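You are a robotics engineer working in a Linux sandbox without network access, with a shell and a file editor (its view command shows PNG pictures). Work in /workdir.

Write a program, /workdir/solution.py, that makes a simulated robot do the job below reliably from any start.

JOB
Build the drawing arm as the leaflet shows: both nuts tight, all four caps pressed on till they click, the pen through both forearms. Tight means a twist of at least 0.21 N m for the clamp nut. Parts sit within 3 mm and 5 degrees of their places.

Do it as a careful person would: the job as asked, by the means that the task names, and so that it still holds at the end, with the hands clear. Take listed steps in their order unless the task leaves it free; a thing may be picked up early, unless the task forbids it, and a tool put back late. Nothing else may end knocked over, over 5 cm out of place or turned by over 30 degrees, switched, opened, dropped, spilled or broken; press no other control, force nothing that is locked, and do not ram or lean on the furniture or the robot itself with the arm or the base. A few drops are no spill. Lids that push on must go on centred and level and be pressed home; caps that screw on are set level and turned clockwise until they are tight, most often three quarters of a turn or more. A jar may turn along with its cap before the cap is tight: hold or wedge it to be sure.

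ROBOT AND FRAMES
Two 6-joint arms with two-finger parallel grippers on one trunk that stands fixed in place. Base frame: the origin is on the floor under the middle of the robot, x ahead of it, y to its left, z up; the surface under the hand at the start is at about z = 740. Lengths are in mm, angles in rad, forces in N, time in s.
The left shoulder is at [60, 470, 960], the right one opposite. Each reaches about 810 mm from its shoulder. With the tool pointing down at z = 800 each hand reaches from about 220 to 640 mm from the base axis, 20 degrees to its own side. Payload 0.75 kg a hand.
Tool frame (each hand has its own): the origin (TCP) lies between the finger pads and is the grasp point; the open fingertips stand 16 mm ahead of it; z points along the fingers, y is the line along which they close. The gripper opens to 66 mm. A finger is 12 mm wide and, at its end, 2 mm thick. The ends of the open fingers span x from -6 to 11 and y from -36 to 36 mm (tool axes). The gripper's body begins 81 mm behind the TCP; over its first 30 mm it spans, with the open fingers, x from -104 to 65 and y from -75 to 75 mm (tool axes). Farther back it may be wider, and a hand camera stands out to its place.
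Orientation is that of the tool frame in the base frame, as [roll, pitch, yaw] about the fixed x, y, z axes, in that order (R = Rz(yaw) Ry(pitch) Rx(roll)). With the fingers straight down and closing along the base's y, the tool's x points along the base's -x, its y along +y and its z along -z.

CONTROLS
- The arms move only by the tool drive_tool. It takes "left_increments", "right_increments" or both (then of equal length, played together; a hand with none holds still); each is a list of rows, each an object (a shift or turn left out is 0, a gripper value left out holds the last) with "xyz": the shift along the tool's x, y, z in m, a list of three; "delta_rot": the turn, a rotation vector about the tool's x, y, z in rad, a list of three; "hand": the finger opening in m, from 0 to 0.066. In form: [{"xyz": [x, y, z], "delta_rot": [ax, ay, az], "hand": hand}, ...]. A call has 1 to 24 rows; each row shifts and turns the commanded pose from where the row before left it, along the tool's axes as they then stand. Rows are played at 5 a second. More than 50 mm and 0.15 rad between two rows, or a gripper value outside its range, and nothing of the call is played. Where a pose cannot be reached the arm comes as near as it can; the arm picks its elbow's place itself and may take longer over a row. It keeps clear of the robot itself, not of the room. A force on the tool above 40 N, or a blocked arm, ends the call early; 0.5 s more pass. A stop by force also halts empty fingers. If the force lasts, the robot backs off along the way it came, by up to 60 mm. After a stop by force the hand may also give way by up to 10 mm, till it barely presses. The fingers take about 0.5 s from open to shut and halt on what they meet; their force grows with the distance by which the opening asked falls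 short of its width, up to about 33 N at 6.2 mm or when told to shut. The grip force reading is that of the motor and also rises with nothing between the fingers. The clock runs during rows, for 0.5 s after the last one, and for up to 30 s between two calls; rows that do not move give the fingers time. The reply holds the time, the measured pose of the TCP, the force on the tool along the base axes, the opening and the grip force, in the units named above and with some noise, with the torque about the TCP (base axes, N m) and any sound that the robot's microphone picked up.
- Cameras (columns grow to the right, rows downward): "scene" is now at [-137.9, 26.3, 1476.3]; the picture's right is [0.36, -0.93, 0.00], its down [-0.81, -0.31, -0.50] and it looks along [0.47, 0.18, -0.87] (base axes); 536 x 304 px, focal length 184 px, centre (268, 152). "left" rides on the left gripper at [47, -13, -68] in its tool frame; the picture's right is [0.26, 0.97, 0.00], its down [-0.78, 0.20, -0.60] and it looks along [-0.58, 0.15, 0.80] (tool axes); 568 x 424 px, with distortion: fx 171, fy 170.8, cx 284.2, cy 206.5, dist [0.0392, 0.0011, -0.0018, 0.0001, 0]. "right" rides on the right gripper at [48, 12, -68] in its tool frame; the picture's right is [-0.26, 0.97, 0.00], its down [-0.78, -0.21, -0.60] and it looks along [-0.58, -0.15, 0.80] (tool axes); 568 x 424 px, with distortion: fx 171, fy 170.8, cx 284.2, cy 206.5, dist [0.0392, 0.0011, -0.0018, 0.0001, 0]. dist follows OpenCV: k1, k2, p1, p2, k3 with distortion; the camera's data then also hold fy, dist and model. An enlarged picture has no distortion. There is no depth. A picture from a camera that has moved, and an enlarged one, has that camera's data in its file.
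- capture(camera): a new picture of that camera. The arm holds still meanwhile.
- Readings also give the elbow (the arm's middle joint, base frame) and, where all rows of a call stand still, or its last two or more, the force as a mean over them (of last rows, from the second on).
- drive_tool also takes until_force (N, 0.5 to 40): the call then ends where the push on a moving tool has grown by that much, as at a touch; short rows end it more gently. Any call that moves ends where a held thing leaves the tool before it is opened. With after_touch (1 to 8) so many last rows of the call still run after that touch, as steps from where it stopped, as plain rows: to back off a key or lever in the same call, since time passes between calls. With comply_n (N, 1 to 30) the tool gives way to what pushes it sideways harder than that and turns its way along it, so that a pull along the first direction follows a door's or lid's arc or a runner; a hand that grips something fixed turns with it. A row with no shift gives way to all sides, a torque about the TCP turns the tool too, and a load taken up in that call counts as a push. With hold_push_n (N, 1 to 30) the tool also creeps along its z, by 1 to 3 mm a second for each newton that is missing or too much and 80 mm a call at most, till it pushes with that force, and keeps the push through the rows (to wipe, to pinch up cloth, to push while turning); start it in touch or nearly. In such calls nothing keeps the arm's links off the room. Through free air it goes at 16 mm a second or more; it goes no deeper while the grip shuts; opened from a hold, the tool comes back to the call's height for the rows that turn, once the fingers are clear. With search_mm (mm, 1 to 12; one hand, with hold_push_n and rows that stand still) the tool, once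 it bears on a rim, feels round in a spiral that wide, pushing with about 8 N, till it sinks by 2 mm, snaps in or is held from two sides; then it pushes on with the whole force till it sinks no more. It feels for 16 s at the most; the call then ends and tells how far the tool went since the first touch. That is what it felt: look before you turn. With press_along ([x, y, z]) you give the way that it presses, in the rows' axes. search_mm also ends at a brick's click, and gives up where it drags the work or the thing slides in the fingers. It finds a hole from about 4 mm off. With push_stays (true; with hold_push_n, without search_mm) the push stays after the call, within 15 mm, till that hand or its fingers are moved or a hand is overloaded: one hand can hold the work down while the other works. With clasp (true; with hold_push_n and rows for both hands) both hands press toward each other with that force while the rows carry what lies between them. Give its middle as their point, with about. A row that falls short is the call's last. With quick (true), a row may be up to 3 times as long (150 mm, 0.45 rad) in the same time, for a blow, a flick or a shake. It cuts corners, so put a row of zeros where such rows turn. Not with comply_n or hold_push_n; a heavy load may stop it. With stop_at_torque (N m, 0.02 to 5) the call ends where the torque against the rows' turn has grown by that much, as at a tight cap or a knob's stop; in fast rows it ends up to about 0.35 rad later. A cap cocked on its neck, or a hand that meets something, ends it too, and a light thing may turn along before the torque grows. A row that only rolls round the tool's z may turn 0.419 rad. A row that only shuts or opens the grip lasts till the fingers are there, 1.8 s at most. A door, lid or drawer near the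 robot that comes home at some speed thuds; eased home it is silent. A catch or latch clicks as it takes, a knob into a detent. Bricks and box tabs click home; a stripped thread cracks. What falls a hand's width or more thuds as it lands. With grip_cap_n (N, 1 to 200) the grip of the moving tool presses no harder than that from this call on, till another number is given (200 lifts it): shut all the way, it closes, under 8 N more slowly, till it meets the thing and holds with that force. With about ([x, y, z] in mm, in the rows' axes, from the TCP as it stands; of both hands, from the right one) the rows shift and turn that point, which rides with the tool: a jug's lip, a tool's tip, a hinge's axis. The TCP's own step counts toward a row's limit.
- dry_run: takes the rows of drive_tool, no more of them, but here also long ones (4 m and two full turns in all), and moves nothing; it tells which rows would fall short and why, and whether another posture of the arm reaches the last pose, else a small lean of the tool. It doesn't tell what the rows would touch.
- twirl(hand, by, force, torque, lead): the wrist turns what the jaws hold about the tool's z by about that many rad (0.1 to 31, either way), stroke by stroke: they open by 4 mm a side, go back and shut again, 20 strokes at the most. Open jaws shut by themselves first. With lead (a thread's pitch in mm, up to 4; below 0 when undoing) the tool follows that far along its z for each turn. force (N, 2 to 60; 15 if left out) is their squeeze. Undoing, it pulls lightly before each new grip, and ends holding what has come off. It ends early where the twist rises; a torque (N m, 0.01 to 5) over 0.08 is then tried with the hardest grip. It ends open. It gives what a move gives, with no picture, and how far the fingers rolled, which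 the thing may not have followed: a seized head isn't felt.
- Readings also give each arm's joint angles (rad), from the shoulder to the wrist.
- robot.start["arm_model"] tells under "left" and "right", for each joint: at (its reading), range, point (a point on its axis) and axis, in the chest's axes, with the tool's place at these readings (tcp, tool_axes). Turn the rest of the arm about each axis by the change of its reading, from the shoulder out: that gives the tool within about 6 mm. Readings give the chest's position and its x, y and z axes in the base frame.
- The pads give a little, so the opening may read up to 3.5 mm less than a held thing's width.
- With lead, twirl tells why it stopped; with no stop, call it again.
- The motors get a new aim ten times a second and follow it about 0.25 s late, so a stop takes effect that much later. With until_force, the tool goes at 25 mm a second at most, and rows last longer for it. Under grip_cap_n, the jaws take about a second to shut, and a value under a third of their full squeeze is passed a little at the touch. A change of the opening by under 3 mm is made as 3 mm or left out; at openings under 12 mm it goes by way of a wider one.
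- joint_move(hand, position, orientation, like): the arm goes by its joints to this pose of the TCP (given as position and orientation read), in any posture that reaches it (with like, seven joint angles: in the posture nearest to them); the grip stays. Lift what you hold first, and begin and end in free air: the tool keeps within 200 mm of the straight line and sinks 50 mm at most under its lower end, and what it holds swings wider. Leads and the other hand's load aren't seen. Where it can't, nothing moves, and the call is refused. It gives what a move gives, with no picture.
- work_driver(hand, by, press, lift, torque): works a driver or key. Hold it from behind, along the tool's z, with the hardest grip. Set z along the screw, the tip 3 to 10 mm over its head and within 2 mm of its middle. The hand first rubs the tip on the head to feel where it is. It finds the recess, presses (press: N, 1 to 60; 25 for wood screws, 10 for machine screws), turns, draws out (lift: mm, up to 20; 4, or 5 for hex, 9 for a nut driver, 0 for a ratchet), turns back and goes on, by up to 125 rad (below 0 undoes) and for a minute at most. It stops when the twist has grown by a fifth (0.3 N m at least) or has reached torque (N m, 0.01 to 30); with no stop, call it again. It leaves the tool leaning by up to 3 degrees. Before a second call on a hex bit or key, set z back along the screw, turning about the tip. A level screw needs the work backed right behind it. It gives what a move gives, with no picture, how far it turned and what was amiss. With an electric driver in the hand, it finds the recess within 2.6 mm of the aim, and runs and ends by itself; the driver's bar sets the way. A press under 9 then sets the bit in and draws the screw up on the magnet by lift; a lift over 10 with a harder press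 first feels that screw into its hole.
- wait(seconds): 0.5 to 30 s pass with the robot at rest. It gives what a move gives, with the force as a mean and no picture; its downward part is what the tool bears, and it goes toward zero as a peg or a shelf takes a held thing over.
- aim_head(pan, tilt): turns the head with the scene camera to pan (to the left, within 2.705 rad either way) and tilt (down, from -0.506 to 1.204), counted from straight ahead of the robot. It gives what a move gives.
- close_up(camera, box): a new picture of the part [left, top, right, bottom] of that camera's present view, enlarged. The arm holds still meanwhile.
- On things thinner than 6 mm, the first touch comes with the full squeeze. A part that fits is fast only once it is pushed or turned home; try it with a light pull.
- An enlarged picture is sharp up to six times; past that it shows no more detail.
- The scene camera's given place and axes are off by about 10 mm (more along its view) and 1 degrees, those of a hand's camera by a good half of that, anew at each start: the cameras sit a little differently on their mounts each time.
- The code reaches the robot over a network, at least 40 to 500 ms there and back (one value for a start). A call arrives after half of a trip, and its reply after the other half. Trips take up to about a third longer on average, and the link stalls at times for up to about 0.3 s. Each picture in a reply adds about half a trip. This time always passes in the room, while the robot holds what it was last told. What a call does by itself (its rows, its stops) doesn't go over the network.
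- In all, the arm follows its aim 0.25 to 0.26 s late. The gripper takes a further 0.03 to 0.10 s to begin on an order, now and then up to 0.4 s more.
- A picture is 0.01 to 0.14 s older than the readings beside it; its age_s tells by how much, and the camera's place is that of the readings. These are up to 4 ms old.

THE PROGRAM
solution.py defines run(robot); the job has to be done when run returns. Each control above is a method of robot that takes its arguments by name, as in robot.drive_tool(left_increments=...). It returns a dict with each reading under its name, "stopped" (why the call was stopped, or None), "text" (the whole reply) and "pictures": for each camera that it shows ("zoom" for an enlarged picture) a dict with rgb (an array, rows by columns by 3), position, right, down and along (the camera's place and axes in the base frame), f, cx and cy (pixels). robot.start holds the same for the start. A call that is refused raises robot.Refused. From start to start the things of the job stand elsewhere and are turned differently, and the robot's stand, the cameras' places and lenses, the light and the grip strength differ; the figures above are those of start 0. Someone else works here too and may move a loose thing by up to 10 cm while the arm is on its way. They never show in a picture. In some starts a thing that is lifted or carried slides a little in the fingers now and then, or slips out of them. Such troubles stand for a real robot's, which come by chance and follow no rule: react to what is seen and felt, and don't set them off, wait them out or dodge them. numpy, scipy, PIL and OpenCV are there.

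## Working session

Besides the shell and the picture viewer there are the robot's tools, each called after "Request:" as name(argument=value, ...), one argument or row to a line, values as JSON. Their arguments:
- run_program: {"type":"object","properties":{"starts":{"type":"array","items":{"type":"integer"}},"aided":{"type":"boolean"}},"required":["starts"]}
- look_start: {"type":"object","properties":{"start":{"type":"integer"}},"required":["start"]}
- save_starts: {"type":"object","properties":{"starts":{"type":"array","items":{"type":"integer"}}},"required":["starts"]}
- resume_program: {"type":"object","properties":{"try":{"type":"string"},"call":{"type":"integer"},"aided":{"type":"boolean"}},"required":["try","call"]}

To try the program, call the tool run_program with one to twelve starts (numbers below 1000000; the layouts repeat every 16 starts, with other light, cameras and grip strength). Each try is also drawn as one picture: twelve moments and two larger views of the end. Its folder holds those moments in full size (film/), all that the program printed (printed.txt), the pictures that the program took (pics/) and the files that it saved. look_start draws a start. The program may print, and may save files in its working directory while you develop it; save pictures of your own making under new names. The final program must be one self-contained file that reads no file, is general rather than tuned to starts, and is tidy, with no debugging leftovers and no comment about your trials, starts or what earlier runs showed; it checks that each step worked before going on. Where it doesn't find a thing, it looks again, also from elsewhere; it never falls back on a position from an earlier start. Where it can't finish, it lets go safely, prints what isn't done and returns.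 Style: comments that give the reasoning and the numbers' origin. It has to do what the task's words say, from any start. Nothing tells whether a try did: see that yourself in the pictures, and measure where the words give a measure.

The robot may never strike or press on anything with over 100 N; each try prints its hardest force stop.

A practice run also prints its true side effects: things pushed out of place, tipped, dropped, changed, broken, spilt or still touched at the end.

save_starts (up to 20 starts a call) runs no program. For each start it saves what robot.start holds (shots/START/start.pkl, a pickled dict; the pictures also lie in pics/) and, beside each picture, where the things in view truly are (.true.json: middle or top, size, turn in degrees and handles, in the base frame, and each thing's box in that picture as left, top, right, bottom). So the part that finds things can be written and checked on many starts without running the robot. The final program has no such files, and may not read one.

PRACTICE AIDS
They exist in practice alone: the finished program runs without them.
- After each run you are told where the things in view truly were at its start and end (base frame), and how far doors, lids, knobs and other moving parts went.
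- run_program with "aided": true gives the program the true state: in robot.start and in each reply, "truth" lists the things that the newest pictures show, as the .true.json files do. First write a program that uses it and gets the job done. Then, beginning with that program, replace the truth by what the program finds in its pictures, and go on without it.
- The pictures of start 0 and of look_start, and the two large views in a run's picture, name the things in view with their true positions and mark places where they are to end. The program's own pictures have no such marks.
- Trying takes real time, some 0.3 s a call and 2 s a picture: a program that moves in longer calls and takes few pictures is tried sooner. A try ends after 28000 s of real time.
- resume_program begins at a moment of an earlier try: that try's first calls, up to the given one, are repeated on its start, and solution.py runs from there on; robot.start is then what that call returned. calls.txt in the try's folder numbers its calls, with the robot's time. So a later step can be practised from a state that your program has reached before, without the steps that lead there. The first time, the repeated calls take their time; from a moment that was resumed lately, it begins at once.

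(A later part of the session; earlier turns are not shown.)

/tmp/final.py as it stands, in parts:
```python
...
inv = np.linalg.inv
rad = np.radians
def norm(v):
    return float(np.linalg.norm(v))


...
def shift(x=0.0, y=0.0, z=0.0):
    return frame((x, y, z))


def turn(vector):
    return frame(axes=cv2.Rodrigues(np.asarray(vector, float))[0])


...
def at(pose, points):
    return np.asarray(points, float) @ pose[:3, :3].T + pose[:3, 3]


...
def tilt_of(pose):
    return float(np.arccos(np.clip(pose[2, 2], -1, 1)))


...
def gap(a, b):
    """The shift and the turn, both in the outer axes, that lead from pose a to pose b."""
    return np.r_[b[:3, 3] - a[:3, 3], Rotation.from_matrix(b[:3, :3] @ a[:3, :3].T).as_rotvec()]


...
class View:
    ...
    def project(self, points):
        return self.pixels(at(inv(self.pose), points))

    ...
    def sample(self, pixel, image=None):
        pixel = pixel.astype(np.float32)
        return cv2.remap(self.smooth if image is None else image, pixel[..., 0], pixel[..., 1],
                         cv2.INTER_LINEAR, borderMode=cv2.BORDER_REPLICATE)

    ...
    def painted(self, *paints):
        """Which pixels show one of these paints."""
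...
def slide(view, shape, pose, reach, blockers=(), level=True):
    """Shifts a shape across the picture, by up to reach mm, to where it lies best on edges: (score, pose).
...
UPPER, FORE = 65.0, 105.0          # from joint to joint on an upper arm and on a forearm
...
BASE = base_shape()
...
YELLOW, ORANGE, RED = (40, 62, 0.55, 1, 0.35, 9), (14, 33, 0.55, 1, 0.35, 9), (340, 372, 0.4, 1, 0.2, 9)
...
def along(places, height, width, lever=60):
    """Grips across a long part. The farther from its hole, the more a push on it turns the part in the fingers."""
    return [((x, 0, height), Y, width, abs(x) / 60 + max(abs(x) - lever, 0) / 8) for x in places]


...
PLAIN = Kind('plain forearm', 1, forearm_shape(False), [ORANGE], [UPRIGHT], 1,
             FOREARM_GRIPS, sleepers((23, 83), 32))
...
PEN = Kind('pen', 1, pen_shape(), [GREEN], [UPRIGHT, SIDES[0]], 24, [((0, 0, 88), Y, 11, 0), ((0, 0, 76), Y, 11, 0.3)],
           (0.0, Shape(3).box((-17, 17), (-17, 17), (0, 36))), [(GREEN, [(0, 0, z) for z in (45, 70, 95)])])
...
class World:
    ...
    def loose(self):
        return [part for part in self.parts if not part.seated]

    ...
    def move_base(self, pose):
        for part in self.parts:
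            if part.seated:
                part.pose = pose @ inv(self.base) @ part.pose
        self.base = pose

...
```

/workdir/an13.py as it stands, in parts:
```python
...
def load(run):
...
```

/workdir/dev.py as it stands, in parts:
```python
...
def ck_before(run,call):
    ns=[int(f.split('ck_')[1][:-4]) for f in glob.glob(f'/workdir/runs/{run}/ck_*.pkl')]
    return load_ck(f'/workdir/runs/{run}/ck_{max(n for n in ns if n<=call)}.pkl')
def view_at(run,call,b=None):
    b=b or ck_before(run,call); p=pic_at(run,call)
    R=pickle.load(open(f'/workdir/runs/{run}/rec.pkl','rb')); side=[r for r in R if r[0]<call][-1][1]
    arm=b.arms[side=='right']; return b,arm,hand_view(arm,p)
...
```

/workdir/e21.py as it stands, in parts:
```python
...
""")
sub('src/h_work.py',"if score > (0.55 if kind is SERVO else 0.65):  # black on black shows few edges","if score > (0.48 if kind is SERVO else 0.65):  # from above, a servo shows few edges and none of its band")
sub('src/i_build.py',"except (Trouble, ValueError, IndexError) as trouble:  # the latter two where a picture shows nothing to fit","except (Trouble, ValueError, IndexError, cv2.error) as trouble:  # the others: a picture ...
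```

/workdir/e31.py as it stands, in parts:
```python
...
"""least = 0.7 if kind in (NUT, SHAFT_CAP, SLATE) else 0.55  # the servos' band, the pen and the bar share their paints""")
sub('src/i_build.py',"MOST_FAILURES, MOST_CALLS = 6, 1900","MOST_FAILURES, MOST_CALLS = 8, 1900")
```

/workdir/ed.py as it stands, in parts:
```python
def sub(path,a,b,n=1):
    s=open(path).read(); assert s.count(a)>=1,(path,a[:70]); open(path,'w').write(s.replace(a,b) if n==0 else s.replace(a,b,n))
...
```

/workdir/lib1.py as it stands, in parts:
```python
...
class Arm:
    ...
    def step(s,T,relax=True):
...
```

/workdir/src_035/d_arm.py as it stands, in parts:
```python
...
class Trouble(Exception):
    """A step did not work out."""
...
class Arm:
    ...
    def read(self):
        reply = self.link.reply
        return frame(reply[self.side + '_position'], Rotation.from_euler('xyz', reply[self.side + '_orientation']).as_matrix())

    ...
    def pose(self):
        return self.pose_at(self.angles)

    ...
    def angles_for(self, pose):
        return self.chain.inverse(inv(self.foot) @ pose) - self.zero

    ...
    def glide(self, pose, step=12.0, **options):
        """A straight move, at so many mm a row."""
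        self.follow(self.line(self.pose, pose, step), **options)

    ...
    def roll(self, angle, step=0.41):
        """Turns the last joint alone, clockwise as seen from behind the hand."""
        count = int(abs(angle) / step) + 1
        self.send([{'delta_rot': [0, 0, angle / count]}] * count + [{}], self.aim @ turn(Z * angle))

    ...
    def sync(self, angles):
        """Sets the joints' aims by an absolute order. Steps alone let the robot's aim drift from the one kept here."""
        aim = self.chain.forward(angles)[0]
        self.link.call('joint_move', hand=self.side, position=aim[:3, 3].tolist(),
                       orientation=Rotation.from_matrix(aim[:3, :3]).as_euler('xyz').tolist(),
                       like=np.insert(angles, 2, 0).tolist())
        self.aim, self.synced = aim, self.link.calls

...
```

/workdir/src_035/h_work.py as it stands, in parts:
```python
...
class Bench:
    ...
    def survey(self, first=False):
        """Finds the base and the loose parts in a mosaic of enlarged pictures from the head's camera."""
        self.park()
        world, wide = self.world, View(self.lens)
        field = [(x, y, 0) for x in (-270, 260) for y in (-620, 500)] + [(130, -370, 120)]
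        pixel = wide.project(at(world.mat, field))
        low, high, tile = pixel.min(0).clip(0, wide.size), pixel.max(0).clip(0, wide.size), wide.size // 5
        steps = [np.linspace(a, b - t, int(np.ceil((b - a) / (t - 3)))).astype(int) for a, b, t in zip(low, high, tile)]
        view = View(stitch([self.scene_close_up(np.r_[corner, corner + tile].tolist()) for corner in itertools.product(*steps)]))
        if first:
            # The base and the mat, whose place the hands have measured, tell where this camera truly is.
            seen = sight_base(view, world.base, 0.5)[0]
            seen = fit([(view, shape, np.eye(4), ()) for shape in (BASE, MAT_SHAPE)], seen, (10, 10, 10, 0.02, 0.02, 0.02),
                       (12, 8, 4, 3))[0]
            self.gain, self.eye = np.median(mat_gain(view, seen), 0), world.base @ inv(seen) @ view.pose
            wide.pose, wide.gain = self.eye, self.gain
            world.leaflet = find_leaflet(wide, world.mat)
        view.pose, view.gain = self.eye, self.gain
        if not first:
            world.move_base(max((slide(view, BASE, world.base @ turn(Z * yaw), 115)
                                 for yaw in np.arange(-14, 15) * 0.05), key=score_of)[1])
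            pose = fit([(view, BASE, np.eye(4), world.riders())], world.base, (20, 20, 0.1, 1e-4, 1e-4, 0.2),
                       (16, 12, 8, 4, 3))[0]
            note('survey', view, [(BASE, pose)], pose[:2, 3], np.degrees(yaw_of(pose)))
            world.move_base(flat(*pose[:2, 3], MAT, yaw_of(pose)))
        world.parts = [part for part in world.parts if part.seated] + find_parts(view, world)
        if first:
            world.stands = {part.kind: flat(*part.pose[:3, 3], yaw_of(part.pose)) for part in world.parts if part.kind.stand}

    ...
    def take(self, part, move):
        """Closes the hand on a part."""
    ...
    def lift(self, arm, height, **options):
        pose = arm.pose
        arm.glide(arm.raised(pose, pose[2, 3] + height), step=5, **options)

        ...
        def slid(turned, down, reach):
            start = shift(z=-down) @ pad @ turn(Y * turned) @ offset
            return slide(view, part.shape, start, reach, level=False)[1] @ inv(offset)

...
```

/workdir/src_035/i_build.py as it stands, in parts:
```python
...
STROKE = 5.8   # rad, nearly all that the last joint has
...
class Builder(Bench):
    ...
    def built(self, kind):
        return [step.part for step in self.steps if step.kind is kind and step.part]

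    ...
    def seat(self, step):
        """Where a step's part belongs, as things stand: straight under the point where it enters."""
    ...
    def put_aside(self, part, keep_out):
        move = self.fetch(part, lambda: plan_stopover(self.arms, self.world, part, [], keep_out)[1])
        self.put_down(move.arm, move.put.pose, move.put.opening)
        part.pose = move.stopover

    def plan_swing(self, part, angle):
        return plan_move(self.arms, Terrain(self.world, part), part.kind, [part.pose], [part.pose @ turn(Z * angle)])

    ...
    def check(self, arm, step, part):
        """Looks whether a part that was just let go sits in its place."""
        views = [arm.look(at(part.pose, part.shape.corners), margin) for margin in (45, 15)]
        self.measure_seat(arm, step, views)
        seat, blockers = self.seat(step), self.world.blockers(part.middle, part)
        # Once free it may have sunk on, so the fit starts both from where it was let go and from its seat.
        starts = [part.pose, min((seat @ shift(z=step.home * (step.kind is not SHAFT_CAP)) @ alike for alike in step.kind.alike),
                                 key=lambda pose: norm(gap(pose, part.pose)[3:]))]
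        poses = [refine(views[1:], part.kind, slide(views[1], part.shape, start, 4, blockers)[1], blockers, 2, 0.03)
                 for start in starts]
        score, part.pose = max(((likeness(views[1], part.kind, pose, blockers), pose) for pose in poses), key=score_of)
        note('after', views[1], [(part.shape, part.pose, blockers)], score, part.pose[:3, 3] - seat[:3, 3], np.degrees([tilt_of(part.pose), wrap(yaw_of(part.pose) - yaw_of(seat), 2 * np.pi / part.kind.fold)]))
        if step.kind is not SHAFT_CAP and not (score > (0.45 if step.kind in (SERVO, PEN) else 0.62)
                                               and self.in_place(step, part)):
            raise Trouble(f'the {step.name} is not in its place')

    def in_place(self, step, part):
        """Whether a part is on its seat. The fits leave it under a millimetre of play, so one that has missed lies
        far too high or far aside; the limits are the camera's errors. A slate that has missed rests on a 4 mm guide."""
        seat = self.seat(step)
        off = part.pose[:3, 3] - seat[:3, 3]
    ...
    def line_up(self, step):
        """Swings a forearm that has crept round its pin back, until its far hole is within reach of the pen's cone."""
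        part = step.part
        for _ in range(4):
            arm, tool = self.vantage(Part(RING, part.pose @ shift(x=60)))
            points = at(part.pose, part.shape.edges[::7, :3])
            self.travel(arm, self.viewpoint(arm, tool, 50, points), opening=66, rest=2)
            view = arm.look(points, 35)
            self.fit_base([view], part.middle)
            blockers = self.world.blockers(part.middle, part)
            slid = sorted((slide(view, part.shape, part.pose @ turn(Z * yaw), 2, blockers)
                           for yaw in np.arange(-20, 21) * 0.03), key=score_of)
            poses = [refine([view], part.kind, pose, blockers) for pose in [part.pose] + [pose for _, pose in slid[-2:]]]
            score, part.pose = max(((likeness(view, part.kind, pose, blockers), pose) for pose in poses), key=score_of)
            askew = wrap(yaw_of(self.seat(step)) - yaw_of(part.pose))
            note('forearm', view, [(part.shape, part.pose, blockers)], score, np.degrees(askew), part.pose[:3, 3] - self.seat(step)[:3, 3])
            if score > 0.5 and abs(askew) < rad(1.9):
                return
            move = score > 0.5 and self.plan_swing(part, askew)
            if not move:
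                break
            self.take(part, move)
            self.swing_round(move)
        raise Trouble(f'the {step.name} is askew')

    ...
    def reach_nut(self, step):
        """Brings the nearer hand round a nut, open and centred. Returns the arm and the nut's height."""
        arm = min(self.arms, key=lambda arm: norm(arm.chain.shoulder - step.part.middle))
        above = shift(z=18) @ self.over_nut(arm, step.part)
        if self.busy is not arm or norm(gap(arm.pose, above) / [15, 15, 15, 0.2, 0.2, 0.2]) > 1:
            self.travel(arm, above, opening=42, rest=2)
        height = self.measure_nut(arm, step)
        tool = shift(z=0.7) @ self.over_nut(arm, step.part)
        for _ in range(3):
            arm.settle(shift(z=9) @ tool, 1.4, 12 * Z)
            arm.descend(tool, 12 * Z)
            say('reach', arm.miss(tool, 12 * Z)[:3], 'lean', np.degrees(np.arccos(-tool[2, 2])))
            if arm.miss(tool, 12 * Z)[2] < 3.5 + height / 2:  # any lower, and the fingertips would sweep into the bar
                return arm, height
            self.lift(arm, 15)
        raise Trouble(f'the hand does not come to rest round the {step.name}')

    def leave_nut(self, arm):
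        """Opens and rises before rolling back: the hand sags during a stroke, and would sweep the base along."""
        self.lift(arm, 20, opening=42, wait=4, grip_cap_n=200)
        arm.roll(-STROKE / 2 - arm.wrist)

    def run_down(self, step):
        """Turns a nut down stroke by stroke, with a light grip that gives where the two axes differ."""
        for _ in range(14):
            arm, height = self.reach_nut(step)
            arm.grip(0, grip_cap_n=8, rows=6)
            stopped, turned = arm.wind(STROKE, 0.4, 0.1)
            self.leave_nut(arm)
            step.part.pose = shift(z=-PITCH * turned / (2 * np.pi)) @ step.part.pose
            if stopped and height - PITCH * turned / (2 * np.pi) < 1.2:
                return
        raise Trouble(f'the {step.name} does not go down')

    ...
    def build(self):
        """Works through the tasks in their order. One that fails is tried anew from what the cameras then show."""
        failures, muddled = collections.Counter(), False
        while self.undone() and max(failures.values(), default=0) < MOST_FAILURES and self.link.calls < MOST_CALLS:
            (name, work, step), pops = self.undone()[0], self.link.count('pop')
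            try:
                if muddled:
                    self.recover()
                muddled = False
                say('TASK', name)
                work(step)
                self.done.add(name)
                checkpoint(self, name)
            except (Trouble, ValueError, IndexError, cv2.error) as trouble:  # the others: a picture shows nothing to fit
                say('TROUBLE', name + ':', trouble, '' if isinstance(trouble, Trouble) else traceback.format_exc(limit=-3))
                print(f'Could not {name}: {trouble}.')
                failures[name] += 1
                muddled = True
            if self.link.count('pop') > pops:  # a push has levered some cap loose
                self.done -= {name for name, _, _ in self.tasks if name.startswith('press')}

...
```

View /tmp/m.png

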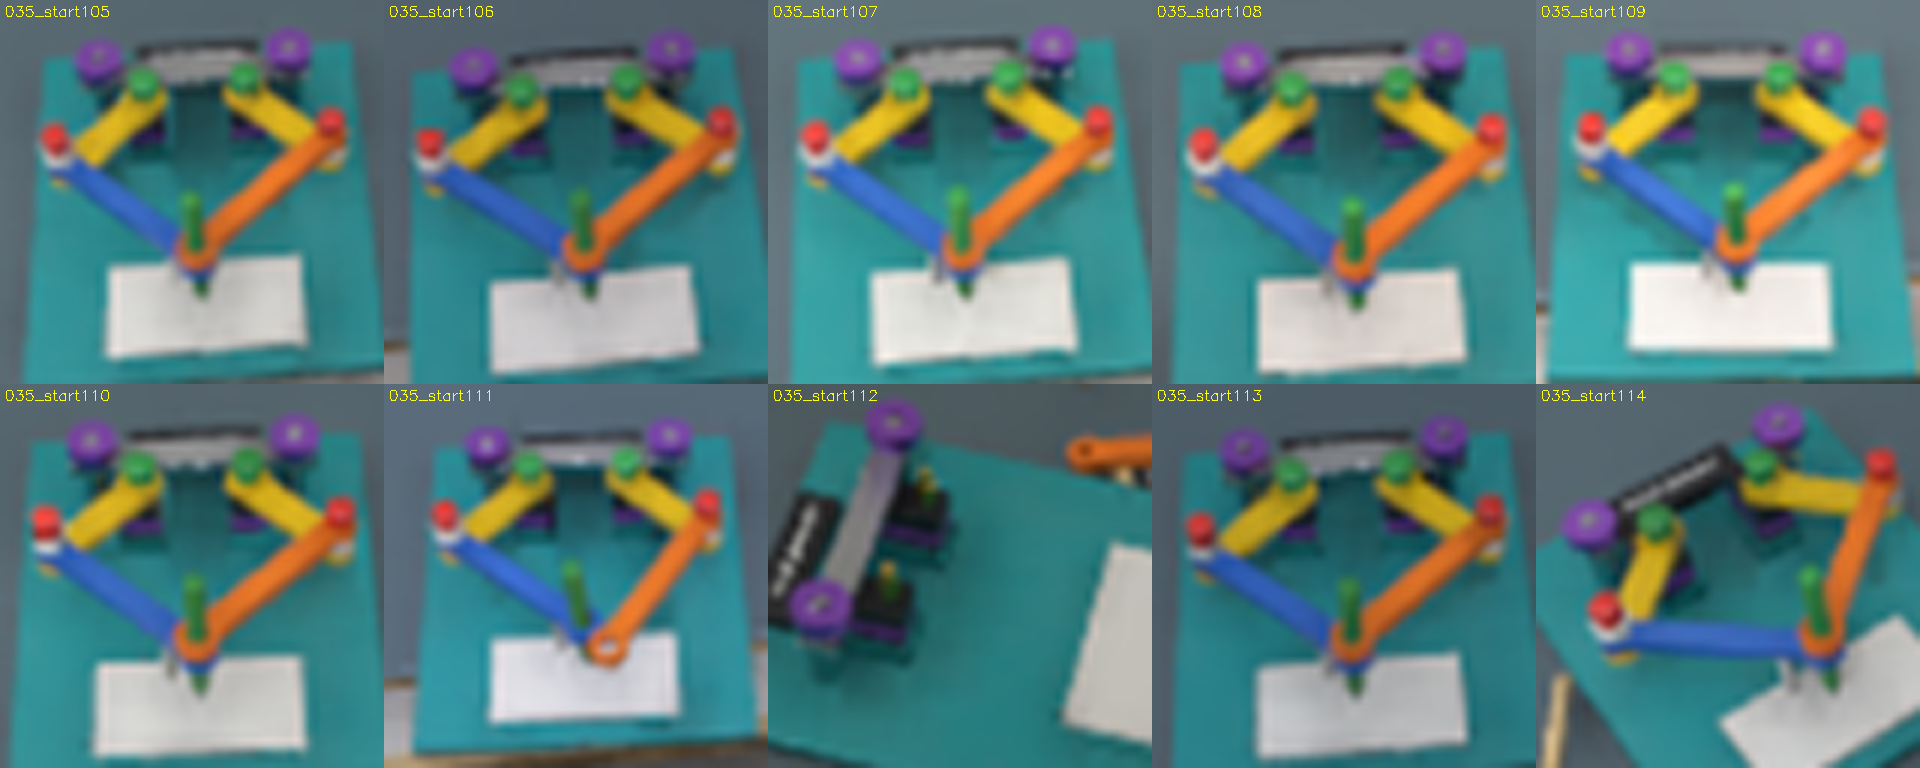

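View /tmp/s112.png

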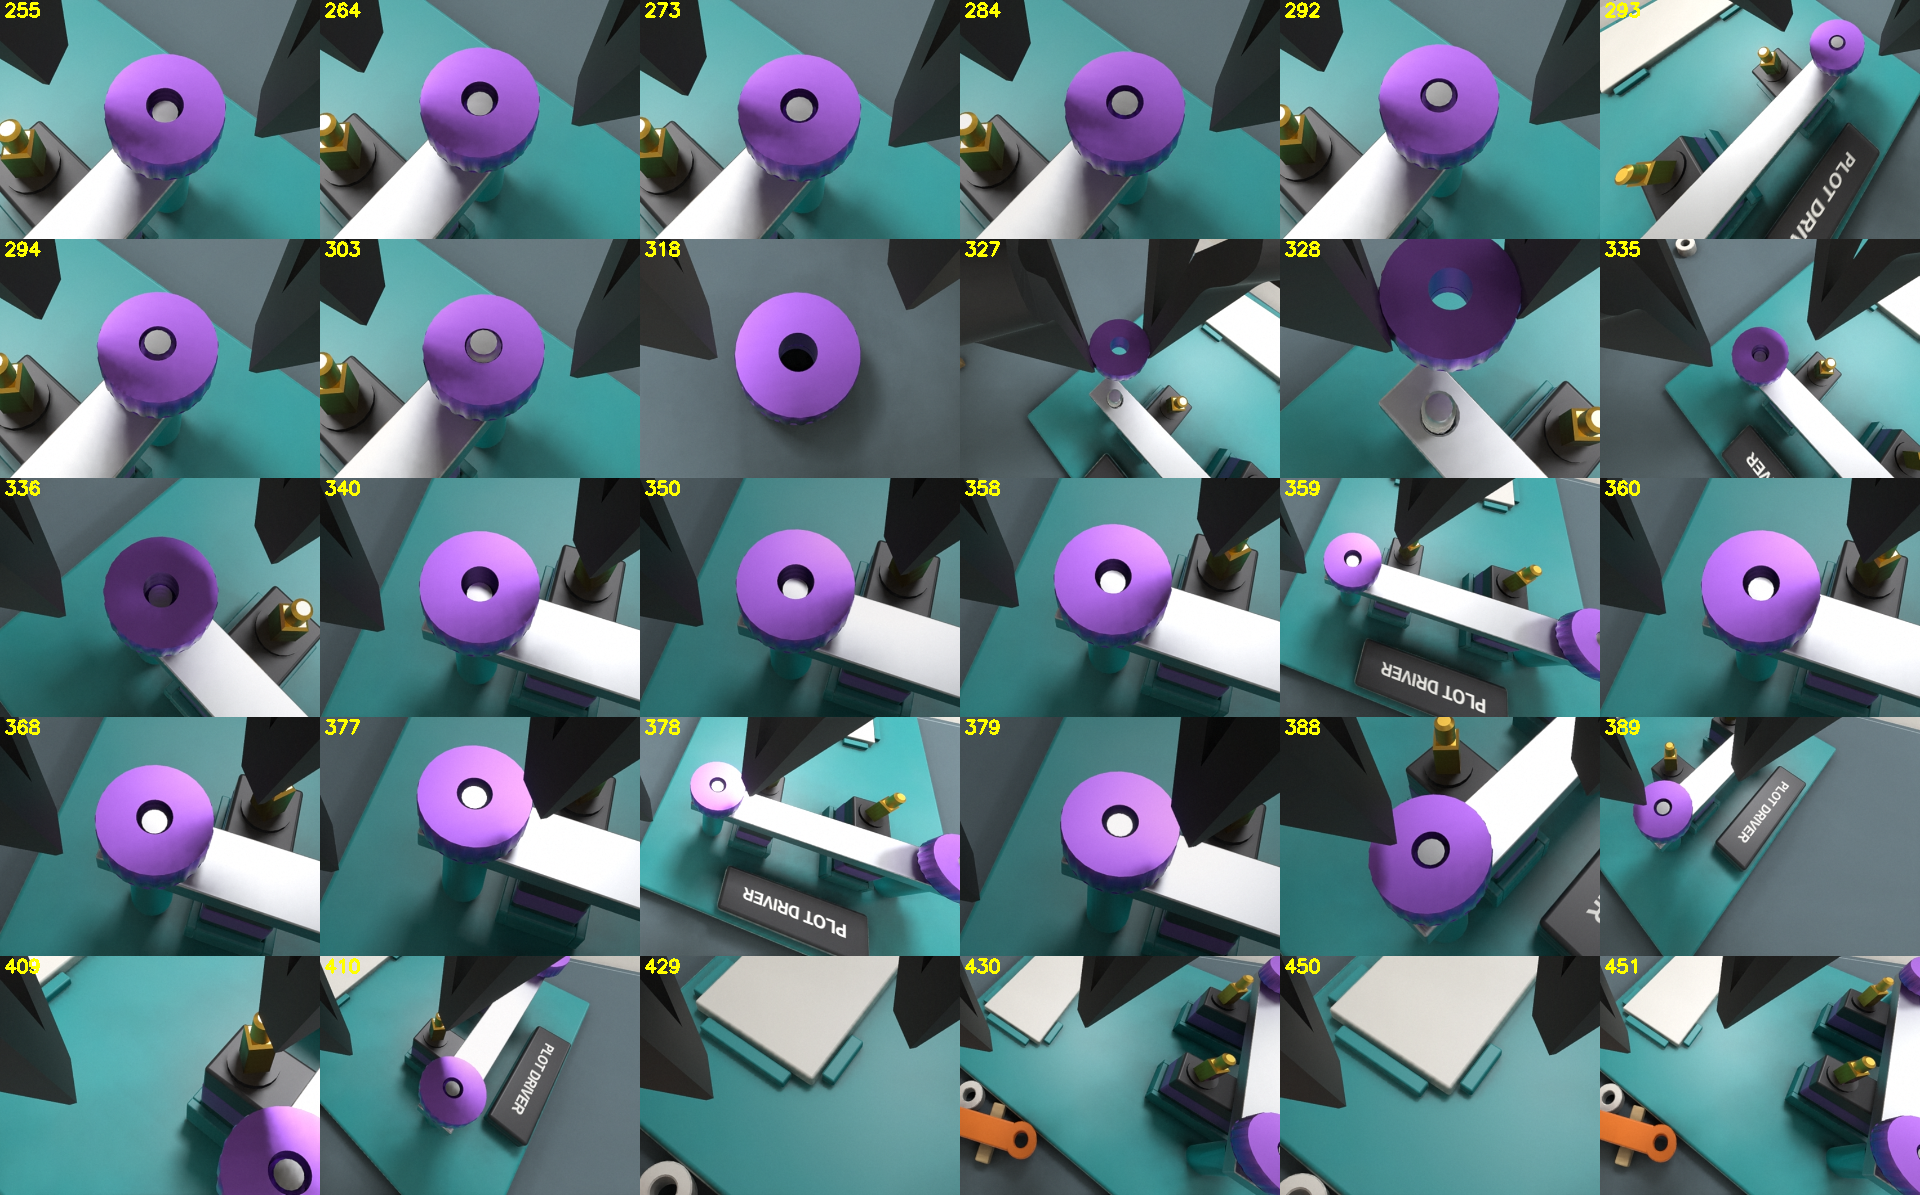

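View /tmp/s111.png

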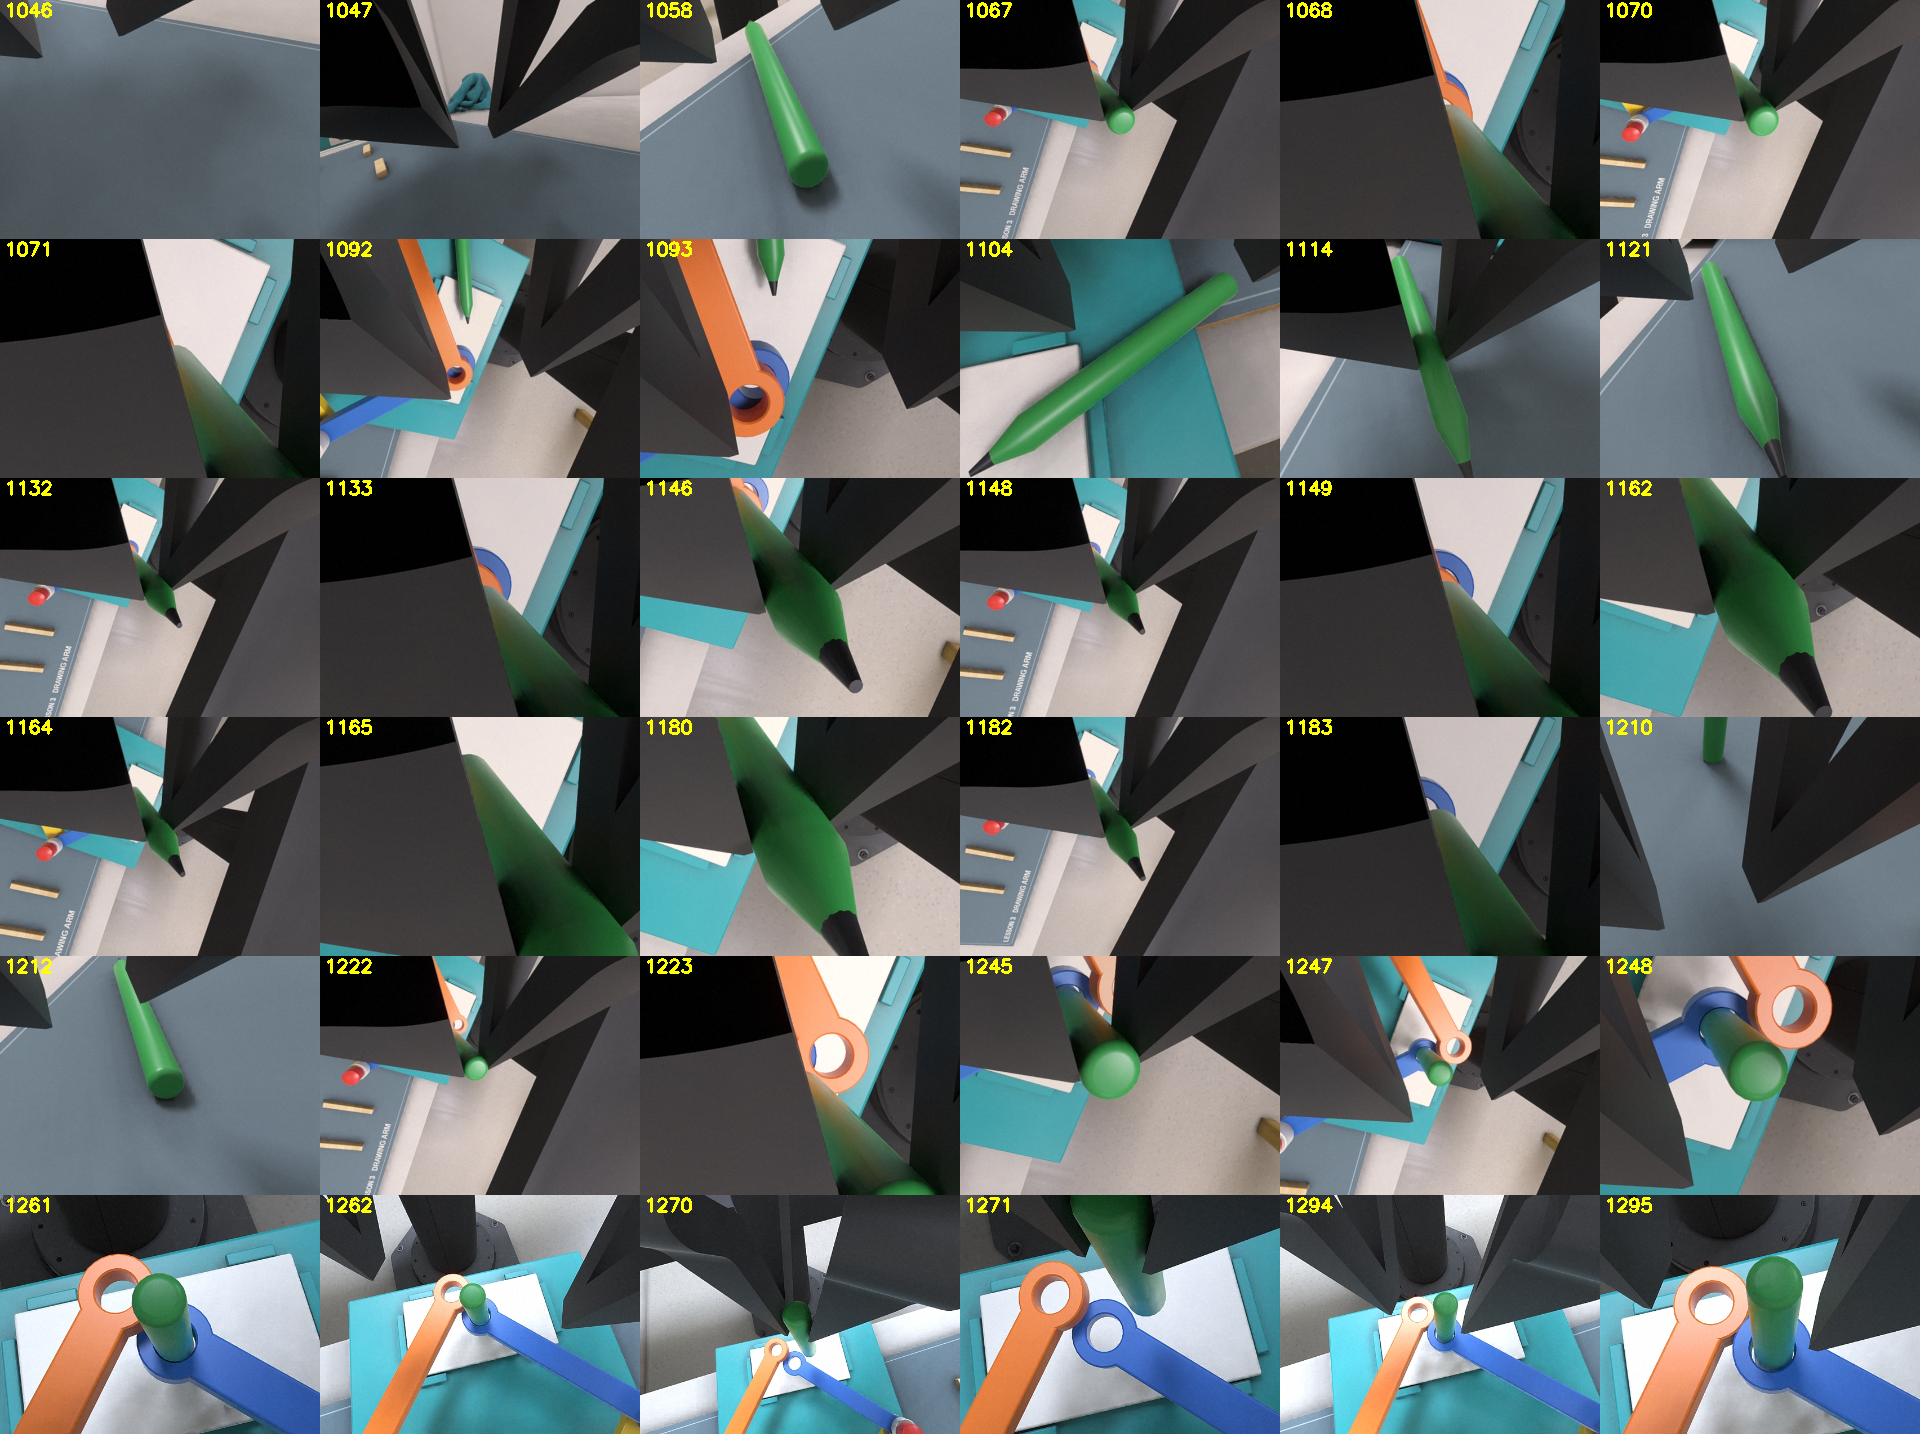

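View /tmp/s114.png

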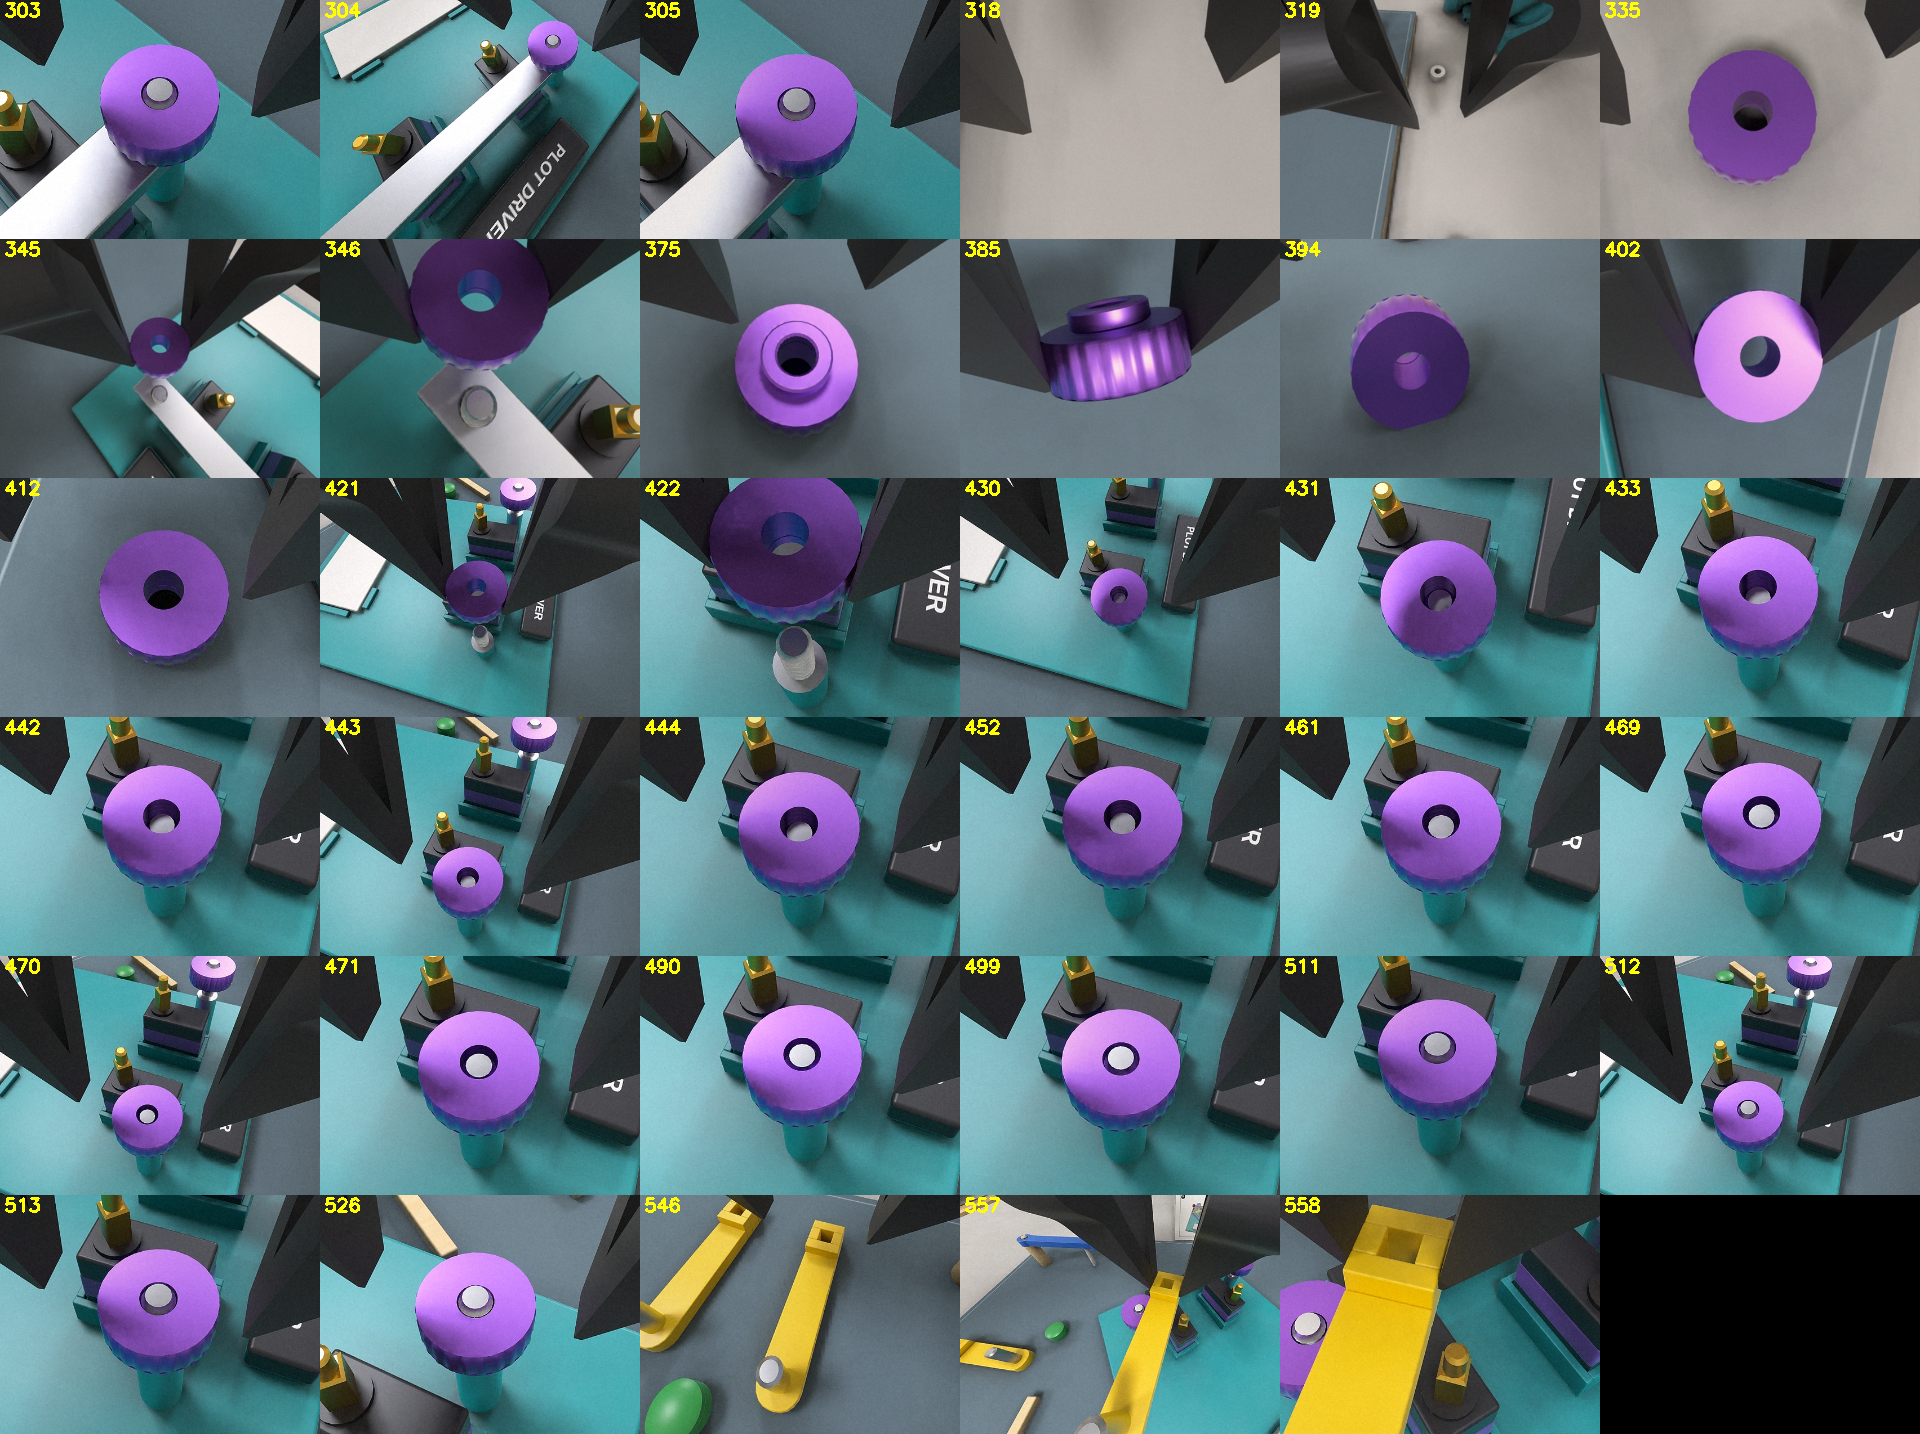

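```bash
cd /workdir && cat > e33.py <<'EOF'
from ed import *
B='src/i_build.py'
sub(B,'''    def leave_nut(self, arm):
        """Opens and rises before rolling back: the hand sags during a stroke, and would sweep the base along."""
        self.lift(arm, 20, opening=42, wait=4, grip_cap_n=200)
        arm.roll(-STROKE / 2 - arm.wrist)
''','''    def leave_nut(self, arm, nut):
        """Opens and rises before rolling back: the hand sags during a stroke, and would sweep the base along."""
        for height in (20, 12, 12, 12):
            self.lift(arm, height, opening=42, wait=4, grip_cap_n=200)
            if at(arm.pose, 16 * Z)[2] > nut.pose[2, 3] + 18:  # the fingertips are over the nut and the servo's shaft
                return arm.roll(-STROKE / 2 - arm.wrist)
        raise Trouble(f'the {arm.side} hand does not rise from the nut')
''')
sub(B,'self.leave_nut(arm)','self.leave_nut(arm, step.part)',0)
sub(B,'''norm(gap(arm.pose, above) / [15, 15, 15, 0.2, 0.2, 0.2]) > 1:
''','''norm(gap(arm.pose, above) / [10, 10, 10, 0.2, 0.2, 0.2]) > 1:
            if self.busy is arm and norm(gap(arm.pose, above)[:3]) < 40:  # its aim has drifted in the strokes
                arm.sync(arm.angles_for(shift(z=8) @ above))
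''')
sub(B,'''            raise Trouble(f'the {step.name} is not in its place')
''','''            raise Trouble(f'the {step.name} is not in its place')
        if step.kind is PEN:  # the upper forearm's eye must show round it; the pen itself hides a third of that
            eye = at(seat, [(8.5 * math.cos(a), 8.5 * math.sin(a), step.entry) for a in np.arange(24) * np.pi / 12])
            if views[0].sample(views[0].project(eye)[None], views[0].painted(ORANGE)).mean() < 0.3:
                raise Trouble('the pen is not through both forearms')
''')
sub(B,'''            move = score > 0.5 and self.plan_swing(part, askew)
            if not move:
                break
            self.take(part, move)
''','''            pens = [pen for pen in self.world.loose() if pen.kind is PEN and tilt_of(pen.pose) < 0.3
                    and norm((pen.middle - at(part.pose, FORE * X))[:2]) < 45]
            if pens and score > 0.5:  # a pen that stands there either holds this forearm already, or is in its way
                if abs(askew) < rad(5):
                    return
                self.put_aside(pens[0], nowhere)
                continue
            move = score > 0.5 and self.plan_swing(part, askew)
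            if not move:
                break
            self.take(part, move)
            if step.kind is PLAIN and abs(askew) > rad(9):  # it has sunk off the other one, and is lifted back over it
                move.arm.glide(part.pose @ turn(-0.1 * Y) @ inv(move.arm.load[1]), step=2, rest=2)
                move = move._replace(put=move.put._replace(pose=move.put.pose @ turn(-0.1 * Y)))
''')
sub(B,'''                failures[name] += 1
''','''                failures[name] += 1
                if step and step.kind is PEN:  # it may have pushed a forearm aside
                    self.done -= {name for name, _, _ in self.tasks if name.startswith('line up')}
''')
sub('src/h_work.py','''            world.move_base(max((slide(view, BASE, world.base @ turn(Z * yaw), 115)
                                 for yaw in np.arange(-14, 15) * 0.05), key=score_of)[1])
''','''            found = [(*slide(view, BASE, world.base @ turn(Z * yaw), 115), yaw) for yaw in np.arange(-30, 31) * 0.05]
            world.move_base(max(found, key=lambda slid: slid[0] - 0.06 * (abs(slid[2]) > 0.72))[1])  # a wide turn is rare
''')
EOF
python3 e33.py && python3 final.py /tmp/final.py; sed -n '/def sync/,/def follow/p' src/d_arm.py | head -50; (timeout 100 python3 mock.py runs/032_start76/$(ls runs/032_start76 | grep ck_ | sort -t_ -k2 -n | head -1) 2>&1 | head -3 | cut -c1-200) &
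cat > an82.py <<'EOF'
from dev import *
import re
for run in ('032_start65','032_start66','032_start67','032_start70','032_start71','032_start73','032_start74','032_start78'):
    log=open(f'runs/{run}/log.txt').read(); call=int(re.findall(r'(\d+) after',log)[-1])
    b=ck_before(run,9999); _,arm,v=view_at(run,call-1,b); step=b.steps[-1]; seat=b.seat(step)
    eye = at(seat, [(8.5 * math.cos(a), 8.5 * math.sin(a), step.entry) for a in np.arange(24) * np.pi / 12])
    print(run,v.sample(v.project(eye)[None], v.painted(ORANGE)).mean(), (at(b.built(PLAIN)[0].pose,[FORE,0,10])-at(seat,[0,0,step.entry])).round(1))
EOF
timeout 60 python3 an82.py; wait
```

```text
unused nowhere ['margin']
lines 2636 over 130: 0 []
    def sync(self, angles):
        """Sets the joints' aims by an absolute order. Steps alone let the robot's aim drift from the one kept here."""
        aim = self.chain.forward(angles)[0]
        self.link.call('joint_move', hand=self.side, position=aim[:3, 3].tolist(),
                       orientation=Rotation.from_matrix(aim[:3, :3]).as_euler('xyz').tolist(),
                       like=np.insert(angles, 2, 0).tolist())
        self.aim, self.synced = aim, self.link.calls

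    def look(self, points, margin=0.0):
        """An enlarged picture from the hand's camera that takes in these points, with its true pose."""
        box = zoom_box(self.lens, at(inv(self.pose @ self.mount), points), margin)
        view = View(self.link.call('close_up', camera=self.side, box=box)['pictures']['zoom'], self.gain)
        view.angles = self.chain.inverse(view.pose @ inv(self.given_mount))
        tool = self.pose_at(view.angles)
        view.pose, view.tool = tool @ self.mount, tool
        # Round a part the opening reads about 1.2 mm short.
        view.blockers = [(fingers_shape(round(self.opening + (1.2 if self.load else 0)), 0), tool, 0.0)]
        return view


def zoom_box(lens, points, margin):
    """The part of a camera's picture that holds these points (camera frame) with a margin (mm) round them."""
    size = np.array(lens['rgb'].shape[1::-1])
    depth = np.maximum(points[:, 2:], 20)
    ray = points[:, :2] / depth
    pixel = ray * (1 + lens.get('dist', [0])[0] * (ray ** 2).sum(1, keepdims=True)) * lens['f'] + [lens['cx'], lens['cy']]
    low = (pixel - margin * lens['f'] / depth).min(0).clip(0, size)
    high = (pixel + margin * lens['f'] / depth).max(0).clip(0, size)
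    half = size * np.clip(((high - low) / size).max(), 1 / 6, 1) / 2  # past six times a picture gains nothing
    middle = np.clip((low + high) / 2, half, size - half)
    return [int(v) for v in np.r_[middle - half, middle + half]]
032_start65 0.75 [ 0.9 -0.1  1.6]
032_start66 0.7083333333333334 [0.7 0.7 0.9]
032_start67 0.6666666666666666 [ 0.6 -0.4  1.8]
032_start70 0.6666666666666666 [0.9 0.8 0.6]
032_start71 0.7083333333333334 [ 0.2 -0.7  2.2]
032_start73 0.7083333333333334 [1.6 1.  2.5]
032_start74 0.6666666666666666 [0.4 0.7 0.8]
032_start78 0.75 [1.8 1.6 1.5]
Could not fit the pen: the pen is not through both forearms.
next [] 753 18
125 
```

```bash
cd /workdir && python3 final.py && cp solution.py sol_036.py && python3 -c "import ast;ast.parse(open('solution.py').read())" && wc -l solution.py
```

```text
unused nowhere ['margin']
lines 2636 over 130: 0 []
2636 solution.py
```

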